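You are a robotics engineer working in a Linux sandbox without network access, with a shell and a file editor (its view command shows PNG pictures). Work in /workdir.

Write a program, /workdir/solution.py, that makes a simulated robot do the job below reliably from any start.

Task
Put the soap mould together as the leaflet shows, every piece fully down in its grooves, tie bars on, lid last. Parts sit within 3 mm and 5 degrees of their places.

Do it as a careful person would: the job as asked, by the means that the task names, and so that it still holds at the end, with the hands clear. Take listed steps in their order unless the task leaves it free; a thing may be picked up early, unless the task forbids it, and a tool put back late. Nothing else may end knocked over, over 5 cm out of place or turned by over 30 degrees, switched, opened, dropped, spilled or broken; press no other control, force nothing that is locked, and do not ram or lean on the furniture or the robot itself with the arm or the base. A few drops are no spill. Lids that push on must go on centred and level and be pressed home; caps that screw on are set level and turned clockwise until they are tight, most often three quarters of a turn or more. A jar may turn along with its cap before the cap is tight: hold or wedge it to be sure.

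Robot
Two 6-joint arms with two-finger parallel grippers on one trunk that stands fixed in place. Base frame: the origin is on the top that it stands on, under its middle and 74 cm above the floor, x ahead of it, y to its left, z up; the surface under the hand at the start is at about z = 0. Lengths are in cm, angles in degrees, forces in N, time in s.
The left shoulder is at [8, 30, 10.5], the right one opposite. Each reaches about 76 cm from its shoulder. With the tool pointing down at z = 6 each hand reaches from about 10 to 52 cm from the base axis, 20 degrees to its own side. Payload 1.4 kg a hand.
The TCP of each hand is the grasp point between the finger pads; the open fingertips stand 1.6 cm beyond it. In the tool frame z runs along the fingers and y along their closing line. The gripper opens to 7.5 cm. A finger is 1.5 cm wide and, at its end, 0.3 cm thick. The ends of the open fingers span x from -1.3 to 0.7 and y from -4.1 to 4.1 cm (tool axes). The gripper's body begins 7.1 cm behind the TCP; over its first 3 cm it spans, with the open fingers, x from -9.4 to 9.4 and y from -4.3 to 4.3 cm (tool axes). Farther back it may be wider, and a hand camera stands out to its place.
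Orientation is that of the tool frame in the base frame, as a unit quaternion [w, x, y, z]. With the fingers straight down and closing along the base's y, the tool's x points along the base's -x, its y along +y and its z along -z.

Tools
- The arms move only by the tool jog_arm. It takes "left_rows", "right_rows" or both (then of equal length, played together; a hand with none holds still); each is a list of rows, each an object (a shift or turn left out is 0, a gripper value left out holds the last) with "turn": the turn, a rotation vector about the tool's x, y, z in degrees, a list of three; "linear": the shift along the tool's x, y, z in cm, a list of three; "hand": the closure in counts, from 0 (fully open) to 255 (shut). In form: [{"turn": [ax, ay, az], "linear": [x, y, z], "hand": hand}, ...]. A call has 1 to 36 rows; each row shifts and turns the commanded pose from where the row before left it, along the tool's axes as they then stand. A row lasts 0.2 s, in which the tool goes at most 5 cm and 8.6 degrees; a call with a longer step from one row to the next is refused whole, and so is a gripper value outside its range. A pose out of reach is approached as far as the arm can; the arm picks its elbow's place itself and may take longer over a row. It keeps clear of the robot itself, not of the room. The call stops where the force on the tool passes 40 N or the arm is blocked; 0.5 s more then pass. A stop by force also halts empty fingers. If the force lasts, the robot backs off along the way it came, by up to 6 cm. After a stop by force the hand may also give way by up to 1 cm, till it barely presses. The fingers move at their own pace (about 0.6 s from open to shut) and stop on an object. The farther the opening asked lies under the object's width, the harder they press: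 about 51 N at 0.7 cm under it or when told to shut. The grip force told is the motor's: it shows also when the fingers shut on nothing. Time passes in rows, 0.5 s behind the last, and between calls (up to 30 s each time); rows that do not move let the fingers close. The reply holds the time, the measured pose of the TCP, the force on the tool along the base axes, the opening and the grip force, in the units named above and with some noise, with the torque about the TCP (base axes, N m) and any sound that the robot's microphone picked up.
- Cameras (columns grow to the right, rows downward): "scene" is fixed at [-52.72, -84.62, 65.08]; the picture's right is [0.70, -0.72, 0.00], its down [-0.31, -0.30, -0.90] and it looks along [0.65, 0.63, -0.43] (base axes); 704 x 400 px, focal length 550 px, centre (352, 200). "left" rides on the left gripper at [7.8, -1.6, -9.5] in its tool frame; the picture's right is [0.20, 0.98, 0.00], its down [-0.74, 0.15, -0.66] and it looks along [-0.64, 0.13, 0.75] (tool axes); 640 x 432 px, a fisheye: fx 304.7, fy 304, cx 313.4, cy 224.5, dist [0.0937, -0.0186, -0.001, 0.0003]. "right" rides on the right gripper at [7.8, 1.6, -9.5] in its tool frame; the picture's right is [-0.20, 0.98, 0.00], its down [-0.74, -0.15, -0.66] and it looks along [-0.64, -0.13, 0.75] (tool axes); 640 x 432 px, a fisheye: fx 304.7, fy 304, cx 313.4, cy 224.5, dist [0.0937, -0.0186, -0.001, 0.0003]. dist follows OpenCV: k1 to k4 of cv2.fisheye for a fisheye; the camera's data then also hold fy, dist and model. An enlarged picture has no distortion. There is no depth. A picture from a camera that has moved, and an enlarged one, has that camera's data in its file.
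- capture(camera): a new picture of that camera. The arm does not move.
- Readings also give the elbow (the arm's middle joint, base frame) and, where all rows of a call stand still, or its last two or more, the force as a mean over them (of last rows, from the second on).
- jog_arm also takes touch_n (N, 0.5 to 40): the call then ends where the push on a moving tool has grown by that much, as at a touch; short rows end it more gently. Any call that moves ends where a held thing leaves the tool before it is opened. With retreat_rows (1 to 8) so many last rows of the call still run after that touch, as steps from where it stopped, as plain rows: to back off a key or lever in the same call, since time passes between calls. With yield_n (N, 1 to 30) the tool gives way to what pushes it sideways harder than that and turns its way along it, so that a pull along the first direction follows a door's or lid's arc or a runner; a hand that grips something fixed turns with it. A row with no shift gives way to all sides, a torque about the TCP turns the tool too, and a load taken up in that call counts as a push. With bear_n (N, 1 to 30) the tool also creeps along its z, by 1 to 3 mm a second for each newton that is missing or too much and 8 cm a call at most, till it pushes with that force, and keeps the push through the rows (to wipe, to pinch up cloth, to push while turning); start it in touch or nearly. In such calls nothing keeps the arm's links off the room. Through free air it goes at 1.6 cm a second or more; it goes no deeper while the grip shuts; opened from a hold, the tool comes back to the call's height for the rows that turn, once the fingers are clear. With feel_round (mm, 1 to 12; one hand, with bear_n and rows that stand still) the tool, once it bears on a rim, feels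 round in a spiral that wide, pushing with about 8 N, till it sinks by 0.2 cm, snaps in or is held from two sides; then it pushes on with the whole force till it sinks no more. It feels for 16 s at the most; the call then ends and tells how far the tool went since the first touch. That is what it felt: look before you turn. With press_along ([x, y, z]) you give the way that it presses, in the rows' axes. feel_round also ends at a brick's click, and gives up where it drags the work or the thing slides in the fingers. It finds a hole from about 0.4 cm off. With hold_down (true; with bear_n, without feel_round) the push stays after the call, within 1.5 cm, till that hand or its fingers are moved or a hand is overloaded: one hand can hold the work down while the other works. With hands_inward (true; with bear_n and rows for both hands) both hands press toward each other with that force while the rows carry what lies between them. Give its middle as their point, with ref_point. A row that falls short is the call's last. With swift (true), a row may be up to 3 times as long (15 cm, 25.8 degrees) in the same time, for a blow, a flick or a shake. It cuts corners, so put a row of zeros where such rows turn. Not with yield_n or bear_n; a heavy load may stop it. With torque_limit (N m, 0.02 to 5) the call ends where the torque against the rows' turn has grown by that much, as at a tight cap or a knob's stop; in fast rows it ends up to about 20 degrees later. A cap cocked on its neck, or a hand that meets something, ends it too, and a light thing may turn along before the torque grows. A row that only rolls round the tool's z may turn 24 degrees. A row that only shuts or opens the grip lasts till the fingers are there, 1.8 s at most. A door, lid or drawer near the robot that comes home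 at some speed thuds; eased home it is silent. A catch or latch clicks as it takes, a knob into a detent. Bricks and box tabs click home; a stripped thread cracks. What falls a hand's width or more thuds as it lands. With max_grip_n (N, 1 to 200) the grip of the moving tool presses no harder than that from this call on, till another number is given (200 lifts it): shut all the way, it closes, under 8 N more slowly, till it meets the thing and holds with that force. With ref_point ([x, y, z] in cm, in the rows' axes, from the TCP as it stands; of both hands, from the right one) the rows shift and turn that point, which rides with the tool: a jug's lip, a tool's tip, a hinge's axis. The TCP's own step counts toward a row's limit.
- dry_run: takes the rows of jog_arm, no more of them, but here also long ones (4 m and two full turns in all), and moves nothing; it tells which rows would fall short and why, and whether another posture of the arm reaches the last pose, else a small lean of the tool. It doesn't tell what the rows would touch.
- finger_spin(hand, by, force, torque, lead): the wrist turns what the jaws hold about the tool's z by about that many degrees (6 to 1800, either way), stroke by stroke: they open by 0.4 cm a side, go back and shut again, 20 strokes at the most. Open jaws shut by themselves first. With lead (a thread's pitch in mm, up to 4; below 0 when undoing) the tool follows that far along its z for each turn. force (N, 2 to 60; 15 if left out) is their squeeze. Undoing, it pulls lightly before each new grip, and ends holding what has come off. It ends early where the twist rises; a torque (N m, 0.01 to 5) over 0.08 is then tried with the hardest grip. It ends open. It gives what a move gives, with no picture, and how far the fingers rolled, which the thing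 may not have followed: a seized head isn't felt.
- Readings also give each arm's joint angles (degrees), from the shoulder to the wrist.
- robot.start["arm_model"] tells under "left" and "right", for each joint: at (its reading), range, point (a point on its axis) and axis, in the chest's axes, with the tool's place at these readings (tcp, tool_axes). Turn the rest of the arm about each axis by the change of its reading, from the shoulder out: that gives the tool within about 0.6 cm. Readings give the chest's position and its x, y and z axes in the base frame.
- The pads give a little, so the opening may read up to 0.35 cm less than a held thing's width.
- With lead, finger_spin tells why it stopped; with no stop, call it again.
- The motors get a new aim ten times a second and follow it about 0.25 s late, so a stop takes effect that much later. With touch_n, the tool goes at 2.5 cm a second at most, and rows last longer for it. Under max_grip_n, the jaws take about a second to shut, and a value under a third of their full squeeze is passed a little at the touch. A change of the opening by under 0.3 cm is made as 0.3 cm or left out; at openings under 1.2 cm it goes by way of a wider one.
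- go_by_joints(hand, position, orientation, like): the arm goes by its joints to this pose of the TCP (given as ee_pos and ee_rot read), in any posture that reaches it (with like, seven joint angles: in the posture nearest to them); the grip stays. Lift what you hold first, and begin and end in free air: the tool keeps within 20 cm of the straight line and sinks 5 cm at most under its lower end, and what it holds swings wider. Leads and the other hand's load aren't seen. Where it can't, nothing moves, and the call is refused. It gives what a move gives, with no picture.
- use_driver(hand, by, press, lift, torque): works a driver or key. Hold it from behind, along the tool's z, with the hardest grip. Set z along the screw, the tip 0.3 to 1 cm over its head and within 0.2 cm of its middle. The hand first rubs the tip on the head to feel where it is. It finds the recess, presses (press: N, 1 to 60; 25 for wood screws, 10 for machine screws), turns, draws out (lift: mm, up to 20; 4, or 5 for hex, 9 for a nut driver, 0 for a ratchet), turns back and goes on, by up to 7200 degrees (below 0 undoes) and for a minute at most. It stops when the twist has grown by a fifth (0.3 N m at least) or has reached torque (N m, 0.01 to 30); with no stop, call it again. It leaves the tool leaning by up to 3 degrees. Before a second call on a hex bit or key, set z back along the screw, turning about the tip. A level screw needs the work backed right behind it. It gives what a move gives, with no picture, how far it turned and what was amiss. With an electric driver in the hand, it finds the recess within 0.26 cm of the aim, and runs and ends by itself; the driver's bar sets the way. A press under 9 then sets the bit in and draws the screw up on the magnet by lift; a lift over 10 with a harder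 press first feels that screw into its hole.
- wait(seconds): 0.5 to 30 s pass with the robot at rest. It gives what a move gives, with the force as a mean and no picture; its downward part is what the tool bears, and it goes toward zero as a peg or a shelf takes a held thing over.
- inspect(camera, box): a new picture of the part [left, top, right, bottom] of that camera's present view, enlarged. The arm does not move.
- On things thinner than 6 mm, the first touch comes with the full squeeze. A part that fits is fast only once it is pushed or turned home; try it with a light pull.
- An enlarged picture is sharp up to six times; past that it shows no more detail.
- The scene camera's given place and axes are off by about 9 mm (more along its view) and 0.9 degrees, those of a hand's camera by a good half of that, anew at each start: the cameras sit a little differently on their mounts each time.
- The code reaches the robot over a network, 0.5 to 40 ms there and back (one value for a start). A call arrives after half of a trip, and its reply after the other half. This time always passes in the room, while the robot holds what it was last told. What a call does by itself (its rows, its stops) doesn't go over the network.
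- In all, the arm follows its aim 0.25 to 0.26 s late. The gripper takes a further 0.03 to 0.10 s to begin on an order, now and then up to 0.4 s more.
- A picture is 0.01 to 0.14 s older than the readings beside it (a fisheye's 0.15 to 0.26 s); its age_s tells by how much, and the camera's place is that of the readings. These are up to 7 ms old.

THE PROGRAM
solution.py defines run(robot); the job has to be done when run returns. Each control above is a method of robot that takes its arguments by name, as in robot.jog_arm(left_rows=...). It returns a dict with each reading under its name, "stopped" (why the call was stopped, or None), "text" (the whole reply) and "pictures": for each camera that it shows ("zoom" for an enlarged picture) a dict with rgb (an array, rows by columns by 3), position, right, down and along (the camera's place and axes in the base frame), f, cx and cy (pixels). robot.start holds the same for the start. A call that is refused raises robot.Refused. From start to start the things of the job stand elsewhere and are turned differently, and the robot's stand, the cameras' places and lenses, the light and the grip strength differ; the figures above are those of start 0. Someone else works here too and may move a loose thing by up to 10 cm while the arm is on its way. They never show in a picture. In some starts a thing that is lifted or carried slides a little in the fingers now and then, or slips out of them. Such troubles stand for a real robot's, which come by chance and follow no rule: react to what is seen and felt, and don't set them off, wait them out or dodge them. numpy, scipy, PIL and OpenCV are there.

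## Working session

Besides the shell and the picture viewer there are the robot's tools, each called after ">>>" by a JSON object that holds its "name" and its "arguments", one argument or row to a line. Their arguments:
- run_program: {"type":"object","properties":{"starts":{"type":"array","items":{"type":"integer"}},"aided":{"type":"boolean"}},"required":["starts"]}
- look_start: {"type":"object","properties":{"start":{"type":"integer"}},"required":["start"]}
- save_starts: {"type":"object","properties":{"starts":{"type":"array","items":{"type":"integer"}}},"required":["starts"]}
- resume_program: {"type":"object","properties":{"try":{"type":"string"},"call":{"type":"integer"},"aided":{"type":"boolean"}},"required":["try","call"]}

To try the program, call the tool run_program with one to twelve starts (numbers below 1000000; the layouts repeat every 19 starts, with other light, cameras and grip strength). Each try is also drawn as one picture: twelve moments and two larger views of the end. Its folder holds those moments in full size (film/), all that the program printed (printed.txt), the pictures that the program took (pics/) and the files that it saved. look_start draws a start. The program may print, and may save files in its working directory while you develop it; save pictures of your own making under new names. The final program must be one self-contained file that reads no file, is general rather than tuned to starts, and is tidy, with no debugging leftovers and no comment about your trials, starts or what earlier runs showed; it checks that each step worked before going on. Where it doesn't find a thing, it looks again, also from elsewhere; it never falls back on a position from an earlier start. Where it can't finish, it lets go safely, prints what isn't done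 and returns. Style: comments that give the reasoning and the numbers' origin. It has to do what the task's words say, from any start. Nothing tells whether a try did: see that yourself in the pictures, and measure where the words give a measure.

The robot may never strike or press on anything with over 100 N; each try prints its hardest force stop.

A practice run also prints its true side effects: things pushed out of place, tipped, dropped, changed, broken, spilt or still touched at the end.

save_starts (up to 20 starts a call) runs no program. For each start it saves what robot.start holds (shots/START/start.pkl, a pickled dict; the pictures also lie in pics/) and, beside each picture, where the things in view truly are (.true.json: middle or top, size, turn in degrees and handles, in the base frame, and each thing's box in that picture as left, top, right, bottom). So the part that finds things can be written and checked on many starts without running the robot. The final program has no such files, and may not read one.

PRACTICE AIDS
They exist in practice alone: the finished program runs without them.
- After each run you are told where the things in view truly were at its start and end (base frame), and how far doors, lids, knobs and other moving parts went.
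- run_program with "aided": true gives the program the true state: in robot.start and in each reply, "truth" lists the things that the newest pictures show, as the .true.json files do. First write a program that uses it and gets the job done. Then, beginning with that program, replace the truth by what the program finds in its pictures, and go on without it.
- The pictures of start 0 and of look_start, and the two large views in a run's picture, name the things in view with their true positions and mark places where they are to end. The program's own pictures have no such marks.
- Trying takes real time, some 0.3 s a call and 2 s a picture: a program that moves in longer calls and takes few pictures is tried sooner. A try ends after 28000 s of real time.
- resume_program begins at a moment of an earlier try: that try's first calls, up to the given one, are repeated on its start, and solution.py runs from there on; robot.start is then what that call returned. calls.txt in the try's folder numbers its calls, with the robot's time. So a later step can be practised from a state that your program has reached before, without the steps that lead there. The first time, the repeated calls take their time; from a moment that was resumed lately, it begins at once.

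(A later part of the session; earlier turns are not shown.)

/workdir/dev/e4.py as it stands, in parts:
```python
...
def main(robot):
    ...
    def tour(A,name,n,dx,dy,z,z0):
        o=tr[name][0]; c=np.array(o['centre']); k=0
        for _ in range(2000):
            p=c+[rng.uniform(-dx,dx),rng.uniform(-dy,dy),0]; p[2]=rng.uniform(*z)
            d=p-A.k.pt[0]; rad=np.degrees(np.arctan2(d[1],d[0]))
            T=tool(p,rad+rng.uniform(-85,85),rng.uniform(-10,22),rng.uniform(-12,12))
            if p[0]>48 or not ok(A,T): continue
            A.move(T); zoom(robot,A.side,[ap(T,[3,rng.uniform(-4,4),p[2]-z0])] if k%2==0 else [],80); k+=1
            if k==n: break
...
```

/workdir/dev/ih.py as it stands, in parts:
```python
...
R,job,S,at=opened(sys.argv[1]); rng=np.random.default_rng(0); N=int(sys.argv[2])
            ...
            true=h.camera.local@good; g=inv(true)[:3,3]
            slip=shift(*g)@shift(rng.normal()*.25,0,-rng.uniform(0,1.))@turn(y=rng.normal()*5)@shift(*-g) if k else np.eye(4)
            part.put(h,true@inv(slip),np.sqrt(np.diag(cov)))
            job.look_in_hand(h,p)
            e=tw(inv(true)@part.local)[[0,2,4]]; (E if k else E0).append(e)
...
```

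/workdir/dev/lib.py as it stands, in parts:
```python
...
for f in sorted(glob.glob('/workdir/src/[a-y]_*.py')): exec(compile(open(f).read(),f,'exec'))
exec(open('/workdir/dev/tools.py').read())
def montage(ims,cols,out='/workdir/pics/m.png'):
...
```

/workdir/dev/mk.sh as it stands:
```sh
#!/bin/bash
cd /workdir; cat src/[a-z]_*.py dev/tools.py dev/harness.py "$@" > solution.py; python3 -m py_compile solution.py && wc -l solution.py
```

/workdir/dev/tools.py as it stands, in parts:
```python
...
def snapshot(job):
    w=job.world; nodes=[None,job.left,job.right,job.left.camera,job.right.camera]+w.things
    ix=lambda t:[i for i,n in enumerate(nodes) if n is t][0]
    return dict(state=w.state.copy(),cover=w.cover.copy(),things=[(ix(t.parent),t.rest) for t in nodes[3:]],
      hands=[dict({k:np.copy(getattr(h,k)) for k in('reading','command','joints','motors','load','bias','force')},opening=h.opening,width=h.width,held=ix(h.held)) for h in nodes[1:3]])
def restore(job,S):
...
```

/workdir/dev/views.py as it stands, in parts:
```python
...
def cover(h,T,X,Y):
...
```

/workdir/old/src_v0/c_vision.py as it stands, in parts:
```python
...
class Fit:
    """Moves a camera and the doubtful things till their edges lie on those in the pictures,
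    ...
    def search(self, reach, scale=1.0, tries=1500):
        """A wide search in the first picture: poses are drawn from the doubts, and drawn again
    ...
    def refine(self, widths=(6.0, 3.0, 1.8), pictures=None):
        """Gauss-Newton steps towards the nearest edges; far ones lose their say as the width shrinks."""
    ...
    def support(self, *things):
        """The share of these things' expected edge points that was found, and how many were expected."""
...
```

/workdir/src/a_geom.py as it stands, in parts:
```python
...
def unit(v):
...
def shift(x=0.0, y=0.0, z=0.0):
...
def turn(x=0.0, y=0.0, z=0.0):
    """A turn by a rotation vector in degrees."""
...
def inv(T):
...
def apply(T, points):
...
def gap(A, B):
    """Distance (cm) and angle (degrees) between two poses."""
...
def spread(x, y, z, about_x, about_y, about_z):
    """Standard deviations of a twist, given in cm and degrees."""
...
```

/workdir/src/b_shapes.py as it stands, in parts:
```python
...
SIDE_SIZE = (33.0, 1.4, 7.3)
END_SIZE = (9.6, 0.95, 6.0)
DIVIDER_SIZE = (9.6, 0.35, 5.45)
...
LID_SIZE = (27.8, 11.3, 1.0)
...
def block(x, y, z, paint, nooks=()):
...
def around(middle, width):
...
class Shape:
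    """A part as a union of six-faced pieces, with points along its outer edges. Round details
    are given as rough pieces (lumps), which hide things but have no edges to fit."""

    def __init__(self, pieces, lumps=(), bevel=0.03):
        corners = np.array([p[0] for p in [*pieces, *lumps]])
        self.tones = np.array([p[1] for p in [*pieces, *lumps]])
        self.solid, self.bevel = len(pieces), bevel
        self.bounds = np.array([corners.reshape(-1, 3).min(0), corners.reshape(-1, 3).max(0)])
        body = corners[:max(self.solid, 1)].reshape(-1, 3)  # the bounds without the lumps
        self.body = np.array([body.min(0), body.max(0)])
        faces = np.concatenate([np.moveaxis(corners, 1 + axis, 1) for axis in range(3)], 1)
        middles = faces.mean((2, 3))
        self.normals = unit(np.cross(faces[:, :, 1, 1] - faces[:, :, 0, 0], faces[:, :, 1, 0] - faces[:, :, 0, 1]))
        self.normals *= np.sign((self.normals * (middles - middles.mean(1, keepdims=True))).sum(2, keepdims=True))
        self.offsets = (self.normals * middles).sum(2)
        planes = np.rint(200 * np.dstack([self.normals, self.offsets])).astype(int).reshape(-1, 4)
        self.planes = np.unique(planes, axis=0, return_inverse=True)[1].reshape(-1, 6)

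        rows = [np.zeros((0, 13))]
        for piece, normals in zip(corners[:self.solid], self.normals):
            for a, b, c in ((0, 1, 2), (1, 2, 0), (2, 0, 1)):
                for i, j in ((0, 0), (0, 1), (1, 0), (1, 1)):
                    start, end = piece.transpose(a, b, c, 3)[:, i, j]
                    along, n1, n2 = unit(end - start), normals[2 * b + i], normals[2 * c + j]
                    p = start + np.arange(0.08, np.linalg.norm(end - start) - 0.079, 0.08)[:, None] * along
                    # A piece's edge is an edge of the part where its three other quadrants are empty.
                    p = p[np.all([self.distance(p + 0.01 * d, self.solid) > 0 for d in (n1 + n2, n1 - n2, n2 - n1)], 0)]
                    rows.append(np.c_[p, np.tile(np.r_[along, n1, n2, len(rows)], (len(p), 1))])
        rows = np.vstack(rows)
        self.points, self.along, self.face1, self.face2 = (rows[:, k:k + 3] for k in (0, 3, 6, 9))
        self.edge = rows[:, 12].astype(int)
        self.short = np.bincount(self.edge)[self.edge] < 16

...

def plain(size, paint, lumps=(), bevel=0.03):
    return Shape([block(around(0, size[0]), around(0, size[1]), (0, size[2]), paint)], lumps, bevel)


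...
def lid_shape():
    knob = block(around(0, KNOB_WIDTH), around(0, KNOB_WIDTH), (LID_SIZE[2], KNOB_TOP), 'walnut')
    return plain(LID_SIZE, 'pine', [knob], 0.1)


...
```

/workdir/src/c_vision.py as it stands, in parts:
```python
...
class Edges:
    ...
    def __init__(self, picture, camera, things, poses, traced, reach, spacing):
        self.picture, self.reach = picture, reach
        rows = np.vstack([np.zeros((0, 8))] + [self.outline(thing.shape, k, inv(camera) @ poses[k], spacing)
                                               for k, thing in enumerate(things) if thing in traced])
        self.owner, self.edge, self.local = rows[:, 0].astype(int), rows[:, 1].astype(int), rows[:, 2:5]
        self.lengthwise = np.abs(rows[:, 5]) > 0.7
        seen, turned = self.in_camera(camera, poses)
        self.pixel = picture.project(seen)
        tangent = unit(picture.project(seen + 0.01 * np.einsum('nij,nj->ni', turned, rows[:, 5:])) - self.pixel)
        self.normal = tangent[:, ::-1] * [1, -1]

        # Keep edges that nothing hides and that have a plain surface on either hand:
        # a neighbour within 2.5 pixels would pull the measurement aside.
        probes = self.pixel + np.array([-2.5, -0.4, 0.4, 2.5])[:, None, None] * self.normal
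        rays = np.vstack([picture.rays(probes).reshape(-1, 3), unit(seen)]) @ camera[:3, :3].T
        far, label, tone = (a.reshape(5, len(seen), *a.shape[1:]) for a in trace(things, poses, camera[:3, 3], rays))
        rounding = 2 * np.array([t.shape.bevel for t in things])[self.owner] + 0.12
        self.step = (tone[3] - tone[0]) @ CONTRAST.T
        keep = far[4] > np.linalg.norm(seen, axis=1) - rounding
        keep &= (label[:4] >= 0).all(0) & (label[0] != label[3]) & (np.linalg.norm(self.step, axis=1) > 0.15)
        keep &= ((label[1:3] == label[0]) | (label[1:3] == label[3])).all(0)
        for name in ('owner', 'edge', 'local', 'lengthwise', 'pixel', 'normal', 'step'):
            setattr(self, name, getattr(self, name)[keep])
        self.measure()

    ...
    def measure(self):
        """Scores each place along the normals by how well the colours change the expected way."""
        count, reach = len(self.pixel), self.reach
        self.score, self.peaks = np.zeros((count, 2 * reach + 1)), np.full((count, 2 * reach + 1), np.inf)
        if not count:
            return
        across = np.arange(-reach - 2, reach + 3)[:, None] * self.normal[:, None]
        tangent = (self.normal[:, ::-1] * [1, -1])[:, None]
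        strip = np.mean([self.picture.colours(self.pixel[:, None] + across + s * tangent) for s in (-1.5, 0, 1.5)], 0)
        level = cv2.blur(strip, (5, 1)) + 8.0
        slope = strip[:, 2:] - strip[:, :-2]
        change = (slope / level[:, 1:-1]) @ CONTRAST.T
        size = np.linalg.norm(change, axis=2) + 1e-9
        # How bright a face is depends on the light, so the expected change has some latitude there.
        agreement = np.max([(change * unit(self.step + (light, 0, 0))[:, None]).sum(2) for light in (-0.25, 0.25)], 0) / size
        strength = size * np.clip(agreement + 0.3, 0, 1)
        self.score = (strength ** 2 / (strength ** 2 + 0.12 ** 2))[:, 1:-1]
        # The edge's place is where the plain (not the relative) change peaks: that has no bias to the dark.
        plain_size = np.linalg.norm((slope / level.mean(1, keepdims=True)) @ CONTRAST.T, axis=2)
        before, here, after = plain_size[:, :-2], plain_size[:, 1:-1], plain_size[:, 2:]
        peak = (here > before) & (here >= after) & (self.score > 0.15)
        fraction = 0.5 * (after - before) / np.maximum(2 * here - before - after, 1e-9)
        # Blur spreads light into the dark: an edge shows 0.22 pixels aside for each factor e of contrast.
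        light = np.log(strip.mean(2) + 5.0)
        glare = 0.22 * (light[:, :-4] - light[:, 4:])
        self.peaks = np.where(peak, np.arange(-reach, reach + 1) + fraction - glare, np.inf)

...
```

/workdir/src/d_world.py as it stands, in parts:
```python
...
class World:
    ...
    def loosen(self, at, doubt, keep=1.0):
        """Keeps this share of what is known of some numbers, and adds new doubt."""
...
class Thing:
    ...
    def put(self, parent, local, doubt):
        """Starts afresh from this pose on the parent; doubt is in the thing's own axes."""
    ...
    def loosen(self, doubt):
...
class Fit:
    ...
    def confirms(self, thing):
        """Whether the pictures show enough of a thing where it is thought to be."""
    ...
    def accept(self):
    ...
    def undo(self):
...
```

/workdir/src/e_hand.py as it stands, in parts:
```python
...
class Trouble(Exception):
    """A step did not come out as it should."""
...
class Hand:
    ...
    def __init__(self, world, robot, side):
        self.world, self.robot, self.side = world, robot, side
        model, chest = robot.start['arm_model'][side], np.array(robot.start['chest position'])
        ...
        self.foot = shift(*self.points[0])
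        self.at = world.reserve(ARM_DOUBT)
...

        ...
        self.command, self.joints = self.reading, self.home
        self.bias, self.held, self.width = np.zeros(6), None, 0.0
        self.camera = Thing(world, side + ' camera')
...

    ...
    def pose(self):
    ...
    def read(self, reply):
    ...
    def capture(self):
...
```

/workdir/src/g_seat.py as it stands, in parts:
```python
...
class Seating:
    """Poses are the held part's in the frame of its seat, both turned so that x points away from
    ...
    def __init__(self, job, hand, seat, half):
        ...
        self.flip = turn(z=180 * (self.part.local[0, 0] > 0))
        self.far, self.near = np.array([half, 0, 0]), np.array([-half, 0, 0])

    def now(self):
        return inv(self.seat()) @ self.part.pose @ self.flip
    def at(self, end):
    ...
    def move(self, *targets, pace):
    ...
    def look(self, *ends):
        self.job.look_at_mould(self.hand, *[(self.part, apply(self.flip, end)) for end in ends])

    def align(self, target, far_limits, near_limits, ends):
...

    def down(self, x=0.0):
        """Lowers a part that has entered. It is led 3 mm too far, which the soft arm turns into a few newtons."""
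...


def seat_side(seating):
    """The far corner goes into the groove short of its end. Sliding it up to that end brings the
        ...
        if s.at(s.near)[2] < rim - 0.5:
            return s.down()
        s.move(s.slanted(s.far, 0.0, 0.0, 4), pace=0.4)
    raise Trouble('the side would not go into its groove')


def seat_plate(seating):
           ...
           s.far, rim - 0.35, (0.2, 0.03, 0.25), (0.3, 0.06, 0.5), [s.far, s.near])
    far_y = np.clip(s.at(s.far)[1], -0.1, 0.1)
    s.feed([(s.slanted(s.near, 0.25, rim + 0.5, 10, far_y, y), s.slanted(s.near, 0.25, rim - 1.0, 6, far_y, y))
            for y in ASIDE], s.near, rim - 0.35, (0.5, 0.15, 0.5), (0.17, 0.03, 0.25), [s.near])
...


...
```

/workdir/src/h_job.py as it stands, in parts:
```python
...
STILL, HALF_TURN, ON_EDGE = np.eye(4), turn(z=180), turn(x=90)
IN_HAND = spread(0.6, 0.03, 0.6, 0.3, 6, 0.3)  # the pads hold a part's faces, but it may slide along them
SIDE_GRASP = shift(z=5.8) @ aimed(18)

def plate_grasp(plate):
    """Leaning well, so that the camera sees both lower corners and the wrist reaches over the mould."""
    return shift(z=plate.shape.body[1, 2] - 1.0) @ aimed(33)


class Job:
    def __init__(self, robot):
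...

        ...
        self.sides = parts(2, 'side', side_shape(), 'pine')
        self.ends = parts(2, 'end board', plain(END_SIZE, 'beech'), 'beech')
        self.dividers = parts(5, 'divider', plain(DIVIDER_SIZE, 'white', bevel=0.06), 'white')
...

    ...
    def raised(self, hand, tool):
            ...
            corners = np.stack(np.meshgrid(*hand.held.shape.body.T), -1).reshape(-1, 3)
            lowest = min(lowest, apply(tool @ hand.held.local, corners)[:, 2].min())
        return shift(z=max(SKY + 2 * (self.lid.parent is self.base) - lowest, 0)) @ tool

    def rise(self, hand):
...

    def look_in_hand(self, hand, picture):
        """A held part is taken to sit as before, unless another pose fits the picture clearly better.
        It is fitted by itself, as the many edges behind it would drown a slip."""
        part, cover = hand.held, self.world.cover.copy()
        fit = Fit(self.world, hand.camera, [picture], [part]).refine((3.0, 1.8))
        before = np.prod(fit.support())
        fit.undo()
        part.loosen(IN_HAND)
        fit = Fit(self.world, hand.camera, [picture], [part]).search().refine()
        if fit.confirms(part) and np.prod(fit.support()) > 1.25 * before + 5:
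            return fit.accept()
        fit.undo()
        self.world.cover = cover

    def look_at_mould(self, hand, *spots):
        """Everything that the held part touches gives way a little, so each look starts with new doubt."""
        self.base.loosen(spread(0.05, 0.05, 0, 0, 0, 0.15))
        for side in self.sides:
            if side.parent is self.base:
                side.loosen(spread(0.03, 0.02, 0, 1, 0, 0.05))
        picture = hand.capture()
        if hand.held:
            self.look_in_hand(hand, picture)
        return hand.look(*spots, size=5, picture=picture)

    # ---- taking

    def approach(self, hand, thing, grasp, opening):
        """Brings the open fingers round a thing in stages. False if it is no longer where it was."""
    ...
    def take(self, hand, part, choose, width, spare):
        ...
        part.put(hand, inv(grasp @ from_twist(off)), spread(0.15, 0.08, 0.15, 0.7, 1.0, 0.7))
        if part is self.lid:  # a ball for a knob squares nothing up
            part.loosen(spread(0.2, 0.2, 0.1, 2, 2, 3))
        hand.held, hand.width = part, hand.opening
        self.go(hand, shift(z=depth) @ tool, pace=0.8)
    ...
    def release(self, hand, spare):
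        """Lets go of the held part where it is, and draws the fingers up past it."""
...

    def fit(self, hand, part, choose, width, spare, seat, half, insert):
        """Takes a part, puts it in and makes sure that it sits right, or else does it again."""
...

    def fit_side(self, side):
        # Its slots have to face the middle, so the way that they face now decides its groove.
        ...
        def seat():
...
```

View /workdir/pics/m.png

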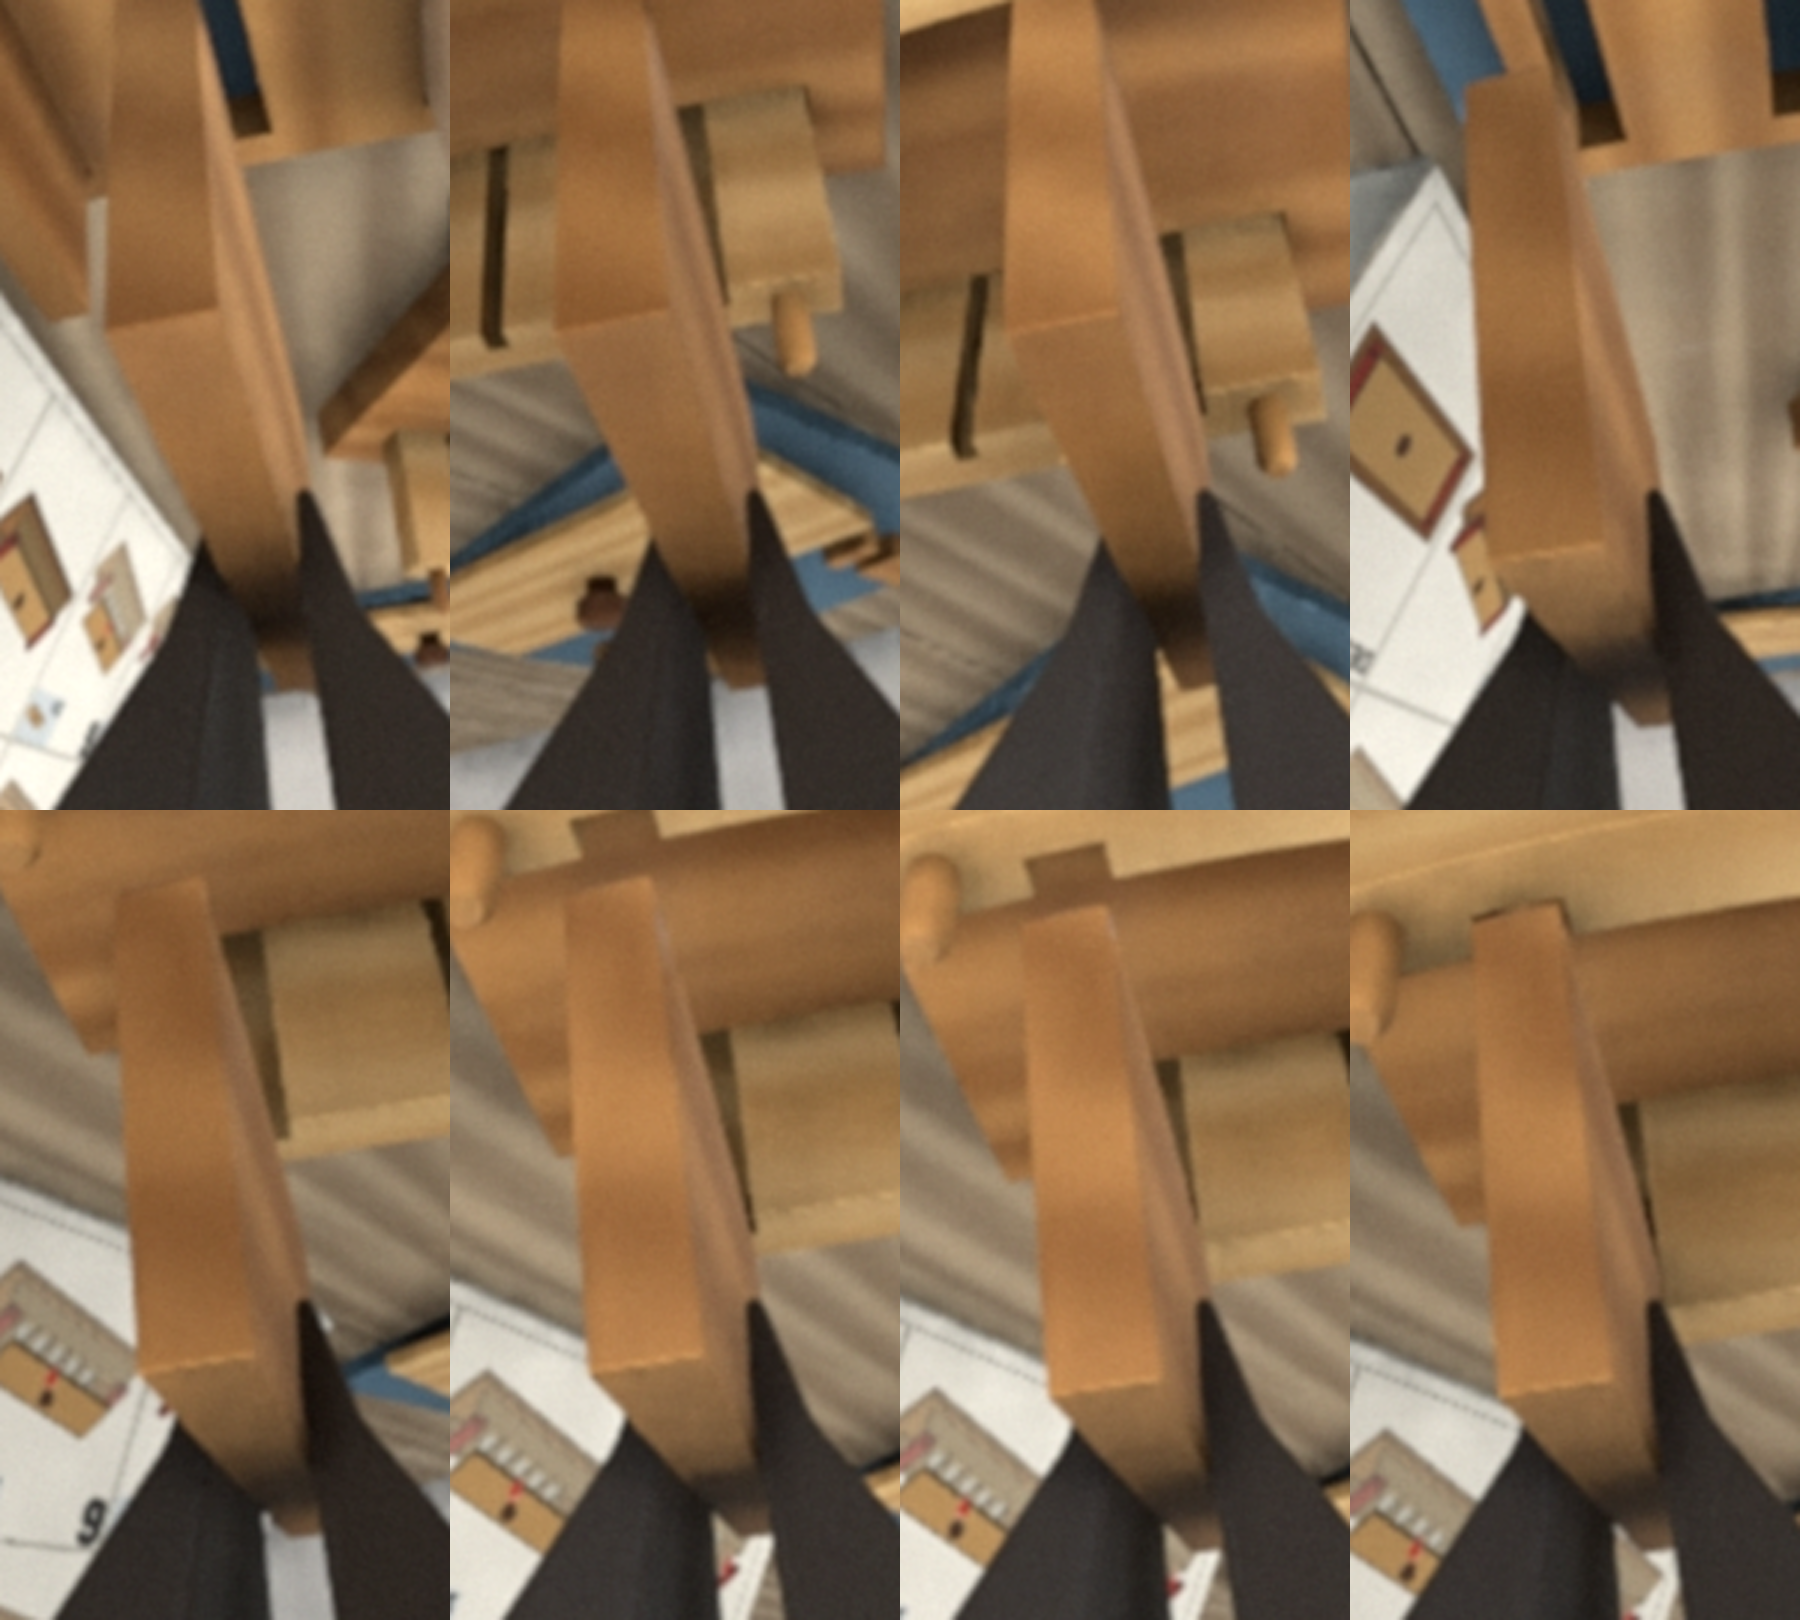

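```bash
cd /workdir; python3 - <<'E'
p='src/b_shapes.py'; s=open(p).read()
s=s.replace("END_SIZE = (9.6, 0.95, 6.0)","END_SIZE = (9.6, 0.975, 6.0)")
s=s.replace('''    are given as rough pieces (lumps), which hide things but have no edges to fit."""

    def __init__(self, pieces, lumps=(), bevel=0.03):''','''    are given as rough pieces (lumps), which hide things but have no edges to fit. glare is how much
    brighter or darker than expected the light may make a face."""

    def __init__(self, pieces, lumps=(), bevel=0.03, glare=0.25):''')
s=s.replace("self.solid, self.bevel = len(pieces), bevel","self.solid, self.bevel, self.glare = len(pieces), bevel, glare")
s=s.replace('''def plain(size, paint, lumps=(), bevel=0.03):
    return Shape([block(around(0, size[0]), around(0, size[1]), (0, size[2]), paint)], lumps, bevel)''','''def plain(size, paint, **details):
    return Shape([block(around(0, size[0]), around(0, size[1]), (0, size[2]), paint)], **details)''')
s=s.replace("plain(LID_SIZE, 'pine', [knob], 0.1)","plain(LID_SIZE, 'pine', lumps=[knob], bevel=0.1)")
open(p,'w').write(s)
p='src/c_vision.py'; s=open(p).read()
s=s.replace("""        # How bright a face is depends on the light, so the expected change has some latitude there.
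        agreement = np.max([(change * unit(self.step + (light, 0, 0))[:, None]).sum(2) for light in (-0.25, 0.25)], 0) / size
""","""        expected = unit(self.step + np.array([-1, 1])[:, None, None] * self.glare[:, None] * (1, 0, 0))
        agreement = (change * expected[:, :, None]).sum(3).max(0) / size
""")
s=s.replace("""        self.step = (tone[3]""","""        self.glare = np.array([t.shape.glare for t in things])[self.owner]
        self.step = (tone[3]""")
s=s.replace("'pixel', 'normal', 'step')","'pixel', 'normal', 'glare', 'step')")
s=s.replace("glare = 0.22 * (light","bleed = 0.22 * (light").replace("fraction - glare","fraction - bleed")
open(p,'w').write(s)
p='src/h_job.py'; s=open(p).read()
s=s.replace("plain(END_SIZE, 'beech')","plain(END_SIZE, 'beech', glare=0.7)")
a=s.index("    def look_in_hand"); b=s.index("    def look_at_mould")
s=s[:a]+'''    def look_in_hand(self, hand, picture):
        """A held part is taken to sit as before, unless it fits the picture clearly better when sunk
        or tipped between the pads. It is fitted by itself, as the edges behind it would drown a slip."""
        part, world = hand.held, self.world

        def attempt(local):
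            part.put(hand, local, IN_HAND)
            return Fit(world, hand.camera, [picture], [part]).search(tries=600).refine()

        def merit(fit):
            share, count = fit.support()
            fit.undo()
            return count * (share - 0.5)
        fit = Fit(world, hand.camera, [picture], [part]).refine((3.0, 1.8))
        share, count = fit.support()
        least = merit(fit) + 0.1 * count + 5
        if share > 0.85:
            return
        before = part.rest, world.state.copy(), world.cover.copy()
        guesses = [pose(p=-drop * hand.pose[2, :3]) @ turn(y=tilt) @ hand.gripped
                   for drop in (0.2, 0.8, 1.4) for tilt in (0, -7, 7, -14, 14)]
        merits = [merit(attempt(guess)) for guess in guesses]
        if max(merits) > least:
            attempt(guesses[np.argmax(merits)]).accept()
        else:
            part.rest, world.state, world.cover = before

'''+s[b:]
s=s.replace("IN_HAND = spread(0.6, 0.03, 0.6, 0.3, 6, 0.3)","IN_HAND = spread(0.5, 0.05, 0.35, 0.4, 4, 0.4)")
s=s.replace("hand.held, hand.width = part, hand.opening","hand.held, hand.width, hand.gripped = part, hand.opening, part.local")
open(p,'w').write(s)
p='src/e_hand.py'; s=open(p).read()
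s=s.replace("self.bias, self.held, self.width = np.zeros(6), None, 0.0","self.bias = np.zeros(6)\n        self.held, self.width, self.gripped = None, 0.0, None  # a part, and its width and pose when it was taken")
open(p,'w').write(s)
p='dev/ih.py'; s=open(p).read()
s=s.replace("            job.look_in_hand","            h.gripped=part.local; job.look_in_hand").replace("-rng.uniform(0,1.)","-rng.uniform(0,1.5)").replace("rng.normal()*5","rng.uniform(-12,12)")
open(p,'w').write(s)
p='dev/tools.py'; s=open(p).read()
s=s.replace("opening=h.opening,","opening=h.opening,gripped=h.gripped,")
open(p,'w').write(s)
E
export OMP_NUM_THREADS=1 OPENBLAS_NUM_THREADS=1; time python3 dev/ih.py 015_start22 2 125,115,165 187,180,197 224,213,281 | cut -c1-100 | tail -70
```

```text
  false 115 [ 0.07  0.26 -1.76]
  miss 115 [ 0.02  0.36 -2.04] slip [  1.23  -0.42 -11.02]
  miss 115 [ 0.03  0.36 -2.12] slip [-1.03 -1.01  9.91]
  false 124 [ 0.08  0.26 -1.92]
  miss 124 [ 0.08  0.25 -1.87] slip [-0.04 -0.95  3.53]
  miss 132 [-0.    0.46 -2.55] slip [-0.62 -0.97  3.61]
  miss 140 [-0.28  0.13  0.65] slip [ 0.7  -0.61 -8.76]
  miss 140 [-0.28  0.13  0.65] slip [ 0.63 -0.82 -4.55]
  miss 149 [-0.01  0.31 -1.77] slip [-1.27 -1.11 10.42]
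  miss 151 [-0.28  0.13  0.71] slip [ 0.62 -0.53 -2.6 ]
  miss 151 [-0.32  0.16  1.2 ] slip [-0.4  -0.3   2.96]
  false 158 [-0.31  0.18  1.04]
  miss 158 [-0.27  0.13  0.55] slip [-0.29 -1.12  6.89]
  miss 158 [ 0.05  0.31 -2.09] slip [  0.85  -1.33 -10.59]
  miss 160 [-0.26  0.14  1.  ] slip [-0.19 -0.24 -1.19]
  false 165 [-0.19  0.1   0.55]
  miss 165 [-0.4   0.22  0.09] slip [ 0.75 -1.44 -3.24]
  miss 165 [-0.45  0.18  0.6 ] slip [-1.64 -0.72 10.25]
125,115,165 12 24 bad 0.58 median [0.18 0.15 0.68]
  miss 194 [-0.3   0.08  0.68] slip [-1.19 -0.62 10.34]
  false 197 [-0.47  0.12  0.69]
  miss 197 [-0.55  0.22  0.12] slip [  1.12  -0.93 -11.62]
187,180,197 7 14 bad 0.14 median [0.04 0.02 0.37]
  miss 256 [-0.45  0.08  0.56] slip [-1.16 -1.48  6.62]
  miss 256 [-0.45  0.08  0.56] slip [-0.88 -0.41  8.71]
  miss 261 [-0.89 -0.74  9.06] slip [ 0.3  -0.73 -3.74]
  miss 261 [-1.05  0.21  1.23] slip [ 1.05 -0.37 -7.61]
  miss 269 [-0.    0.25 -2.12] slip [-0.33 -1.24  4.03]
  false 281 [-0.46  0.15 -0.37]
  miss 281 [-0.6   0.11  0.43] slip [-0.18 -1.37  1.47]
  miss 281 [ 1.08  0.54 -7.92] slip [-0.17 -0.3   0.62]
224,213,281 13 26 bad 0.27 median [0.08 0.03 0.2 ]
real	1m22.381s
user	1m21.845s
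sys	0m0.076s
```

```bash
cd /workdir; python3 - <<'E'
p='src/h_job.py'; s=open(p).read()
a=s.index("    def look_in_hand"); b=s.index("    # ---- taking")
s=s[:a]+'''    def reconsider(self, hand, picture, part, guesses, doubt):
        """Moves a part to the best of some guesses, if that fits the picture clearly better than
        its present pose does. It is fitted by itself, as the many edges behind it would drown that."""
        world = self.world

        def attempt(guess):
            part.put(part.parent, guess, doubt)
            return Fit(world, hand.camera, [picture], [part]).search(tries=600).refine()

        def merit(fit):
            share, count = fit.support()
            fit.undo()
            return count * (share - 0.5)
        fit = Fit(world, hand.camera, [picture], [part]).refine((3.0, 1.8))
        share, count = fit.support()
        least = merit(fit) + 0.1 * count + 5
        if share > 0.85:
            return
        before = part.rest, world.state.copy(), world.cover.copy()
        merits = [merit(attempt(guess)) for guess in guesses]
        if max(merits) > least:
            attempt(guesses[np.argmax(merits)]).accept()
        else:
            part.rest, world.state, world.cover = before

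    def look_in_hand(self, hand, picture):
        """A held part may have sunk and tipped between the pads."""
        guesses = [pose(p=-drop * hand.pose[2, :3]) @ turn(y=tilt) @ hand.gripped
                   for drop in (0.2, 0.8, 1.4) for tilt in (0, -7, 7, -14, 14)]
        self.reconsider(hand, picture, hand.held, guesses, ON_KNOB if hand.held is self.lid else IN_HAND)

    def look_at_mould(self, hand, *spots, slips=False):
        """Everything that the held part touches gives way a little, so each look starts with new doubt."""
        self.base.loosen(spread(0.05, 0.05, 0, 0, 0, 0.15))
        for side in self.sides:
            if side.parent is self.base:
                side.loosen(spread(0.03, 0.02, 0, 1, 0, 0.05))
        picture = hand.capture()
        if slips:
            self.look_in_hand(hand, picture)
        return hand.look(*spots, size=5, picture=picture)

'''+s[b:]
s=s.replace("SIDE_GRASP = ","ON_KNOB = spread(0.4, 0.4, 0.35, 4, 4, 5)  # a round knob squares nothing up\nSIDE_GRASP = ",1)
s=s.replace("""        if part is self.lid:  # a ball for a knob squares nothing up
            part.loosen(spread(0.2, 0.2, 0.1, 2, 2, 3))""","""        if part is self.lid:
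            part.loosen(ON_KNOB / 2)""")
s=s.replace("plate.shape.body[1, 2] - 1.0","plate.shape.body[1, 2] - 1.6")
s=s.replace("""            lowest = min(lowest, apply(tool @ hand.held.local, corners)[:, 2].min())""","""            lowest = min(lowest, apply(tool @ hand.held.local, corners)[:, 2].min() - 1.0)  # it may sink in the grip""")
a=s.index("    def fit(self"); b=s.index("    def fit_side")
s=s[:a]+'''    def sits(self, hand, part, place):
        """Whether a part that was let go has its place on the base."""
        left = inv(self.base.pose) @ part.pose
        part.put(self.base, place, spread(0.15, 0.1, 0.05, 1, 0.3, 0.7))
        fit = self.look_at_mould(hand)
        self.reconsider(hand, fit.pictures[0], part, [left, shift(z=1) @ place], spread(0.3, 0.15, 0.5, 1.5, 3, 1))
        distance, angle = gap(place, part.local)
        return fit.confirms(part) and distance < 0.4 and angle < 3.5

    def fit(self, hand, part, choose, width, spare, seat, half, enter):
        """Takes a part, puts it in and makes sure that it sits right, or else does it again."""
        for _ in range(4):
            if not hand.held:
                self.take(hand, part, choose, width, spare)
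            seating = Seating(self, hand, seat, half)
            try:
                enter(seating)
            except Trouble as trouble:
                print('Trying again:', trouble)
                self.rise(hand)
                continue
            # A part that sticks is let go all the same: pulling it would bring the mould up with it.
            seating.down()
            place = inv(self.base.pose) @ seat() @ seating.flip
            self.release(hand, spare)
            if self.sits(hand, part, place):
                return
            print(f'Trying again: the {part.name} does not sit right')
        raise Trouble(f'the {part.name} could not be put in')

'''+s[b:]
open(p,'w').write(s)
p='src/g_seat.py'; s=open(p).read()
s=s.replace("""        self.far, self.near = np.array([half, 0, 0]), np.array([-half, 0, 0])
""","""        self.far, self.near = np.array([half, 0, 0]), np.array([-half, 0, 0])
        self.in_view = True  # whether the pictures show enough of the part to tell a slip
""")
s=s.replace("for end in ends])\n","for end in ends], slips=self.in_view)\n")
a=s.index("    def down("); b=s.index("def seat_side")
s=s[:a]+'''    def down(self):
        """Lowers a part that has entered. It is led 3 mm too far, which the soft arm turns into a few newtons."""
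        for wiggle in (0.0, 1.0, -1.0):
            self.move(shift(z=-0.3) @ turn(y=wiggle), pace=0.4)
            self.look()
            if max(self.at(self.far)[2], self.at(self.near)[2]) < 0.3:
                return
            self.move(shift(z=0.3) @ self.now(), pace=0.3)


'''+s[b:]
s=s.replace("            return s.down()\n","            return\n").replace("    s.down()\n","")
s=s.replace("    far_y = np.clip(s.at(s.far)[1], -0.1, 0.1)\n","    far_y, s.in_view = np.clip(s.at(s.far)[1], -0.1, 0.1), False\n")
open(p,'w').write(s)
E
dev/mk.sh
```

```text
1632 solution.py
```

>>> {"name": "run_program", "arguments": {
  "starts": [22],
  "aided": true
}}

```text
start 22: the program ran to its end; ended at 1908 s after 2010 calls; force stops 0; side effects: mould bar1 is still touched; picture: runs/016_start22/film.png
truly, at the start (base frame, cm): soap mould base middle [25.8, 6.7, 1.3], turned -31.0 degrees; grooved side middle [39.3, 54.1, 6.0], turned 8.0 degrees; grooved side middle [40.1, 48.6, 6.0], turned -172.0 degrees; mould lid middle [40.3, 37.6, 3.4], turned -1.0 degrees; end board middle [50.0, -20.7, 4.4], turned 1.0 degrees; end board middle [45.4, -20.8, 4.4], turned 1.0 degrees; divider middle [40.8, -20.9, 4.2], turned 1.0 degrees; divider middle [36.2, -21.0, 4.2], turned 1.0 degrees; divider middle [31.6, -21.1, 4.2], turned 1.0 degrees; divider middle [27.0, -21.2, 4.2], turned 1.0 degrees; divider middle [22.4, -21.3, 4.2], turned 1.0 degrees; tie bar middle [26.2, -38.3, 2.0], turned 41.0 degrees; tie bar middle [42.1, -35.5, 2.2], turned -120.0 degrees; soap mould dividers board middle [36.1, -26.0, 1.5], turned -89.0 degrees; soap mould sides board middle [40.7, 44.2, 1.5], turned -82.0 degrees; leaflet middle [64.5, 7.0, 13.3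], turned -90.0 degrees
truly, at the end (base frame, cm): soap mould base middle [27.3, 10.7, 1.3], turned -44.0 degrees; grooved side middle [30.7, 14.2, 5.8], turned -44.0 degrees; grooved side middle [23.9, 7.1, 5.8], turned 136.0 degrees; mould lid middle [40.3, 37.6, 3.4], turned -1.0 degrees; end board middle [37.0, 1.3, 5.6], turned -44.0 degrees; end board middle [17.6, 20.0, 5.6], turned -44.0 degrees; divider middle [33.7, 4.5, 5.4], turned -44.0 degrees; divider middle [30.5, 7.6, 5.4], turned -44.0 degrees; divider middle [27.3, 10.7, 5.4], turned -44.0 degrees; divider middle [24.2, 13.7, 5.4], turned -44.0 degrees; divider middle [21.0, 16.8, 5.4], turned -44.0 degrees; tie bar middle [16.3, 21.3, 9.4], turned 136.0 degrees; tie bar middle [39.1, 0.7, 15.0], turned -43.0 degrees; leaflet middle [64.5, 7.0, 13.3], turned -90.0 degrees; soap mould sides board middle [40.7, 44.2, 1.5], turned -82.0 degrees; soap mould dividers board middle [36.1, -26.0, 1.5], turned -89.0 degrees
SLID 98 end board [ 0.39  0.02 -0.14 -0.33 -5.45 -0.1 ]
SLID 102 end board [-0.48  0.01 -0.5   0.03  1.07 -0.43]
SLID 104 end board [ 0.66 -0.02  0.03 -0.14 -2.45  0.59]
SLID 171 end board [ 0.25  0.02 -0.97  0.06 -4.6   0.18]
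SLID 630 divider [-0.37  0.03 -0.3  -0.72 -2.4  -0.52]
FIND 996 tie bar
Trying again: the tie bar would not go in
Trying again: the tie bar would not go in
Trying again: the tie bar would not go in
Trying again: the tie bar would not go in
2010     self.fit(self.right, tie, choose, TIE_SIZE[1], 2.0, lambda: self.across(x, MOULD_TOP), GROOVE_Y, seat_tie)
    ~~~~~~~~^^^^^^^^^^^^^^^^^^^^^^^^^^^^^^^^^^^^^^^^^^^^^^^^^^^^^^^^^^^^^^^^^^^^^^^^^^^^^^^^^^^^^^^^^^^^^^^^^^
  File "solution.py", line 1461, in fit
    raise Trouble(f'the {part.name} could not be put in')
<run_path>.Trouble: the tie bar could not be put in

B(26,6,-32) s1 s1 e1/1 e1/1 d1/1 d1/10 d2/1 d1/3 d1/1 t1 t9/9/9/9
```

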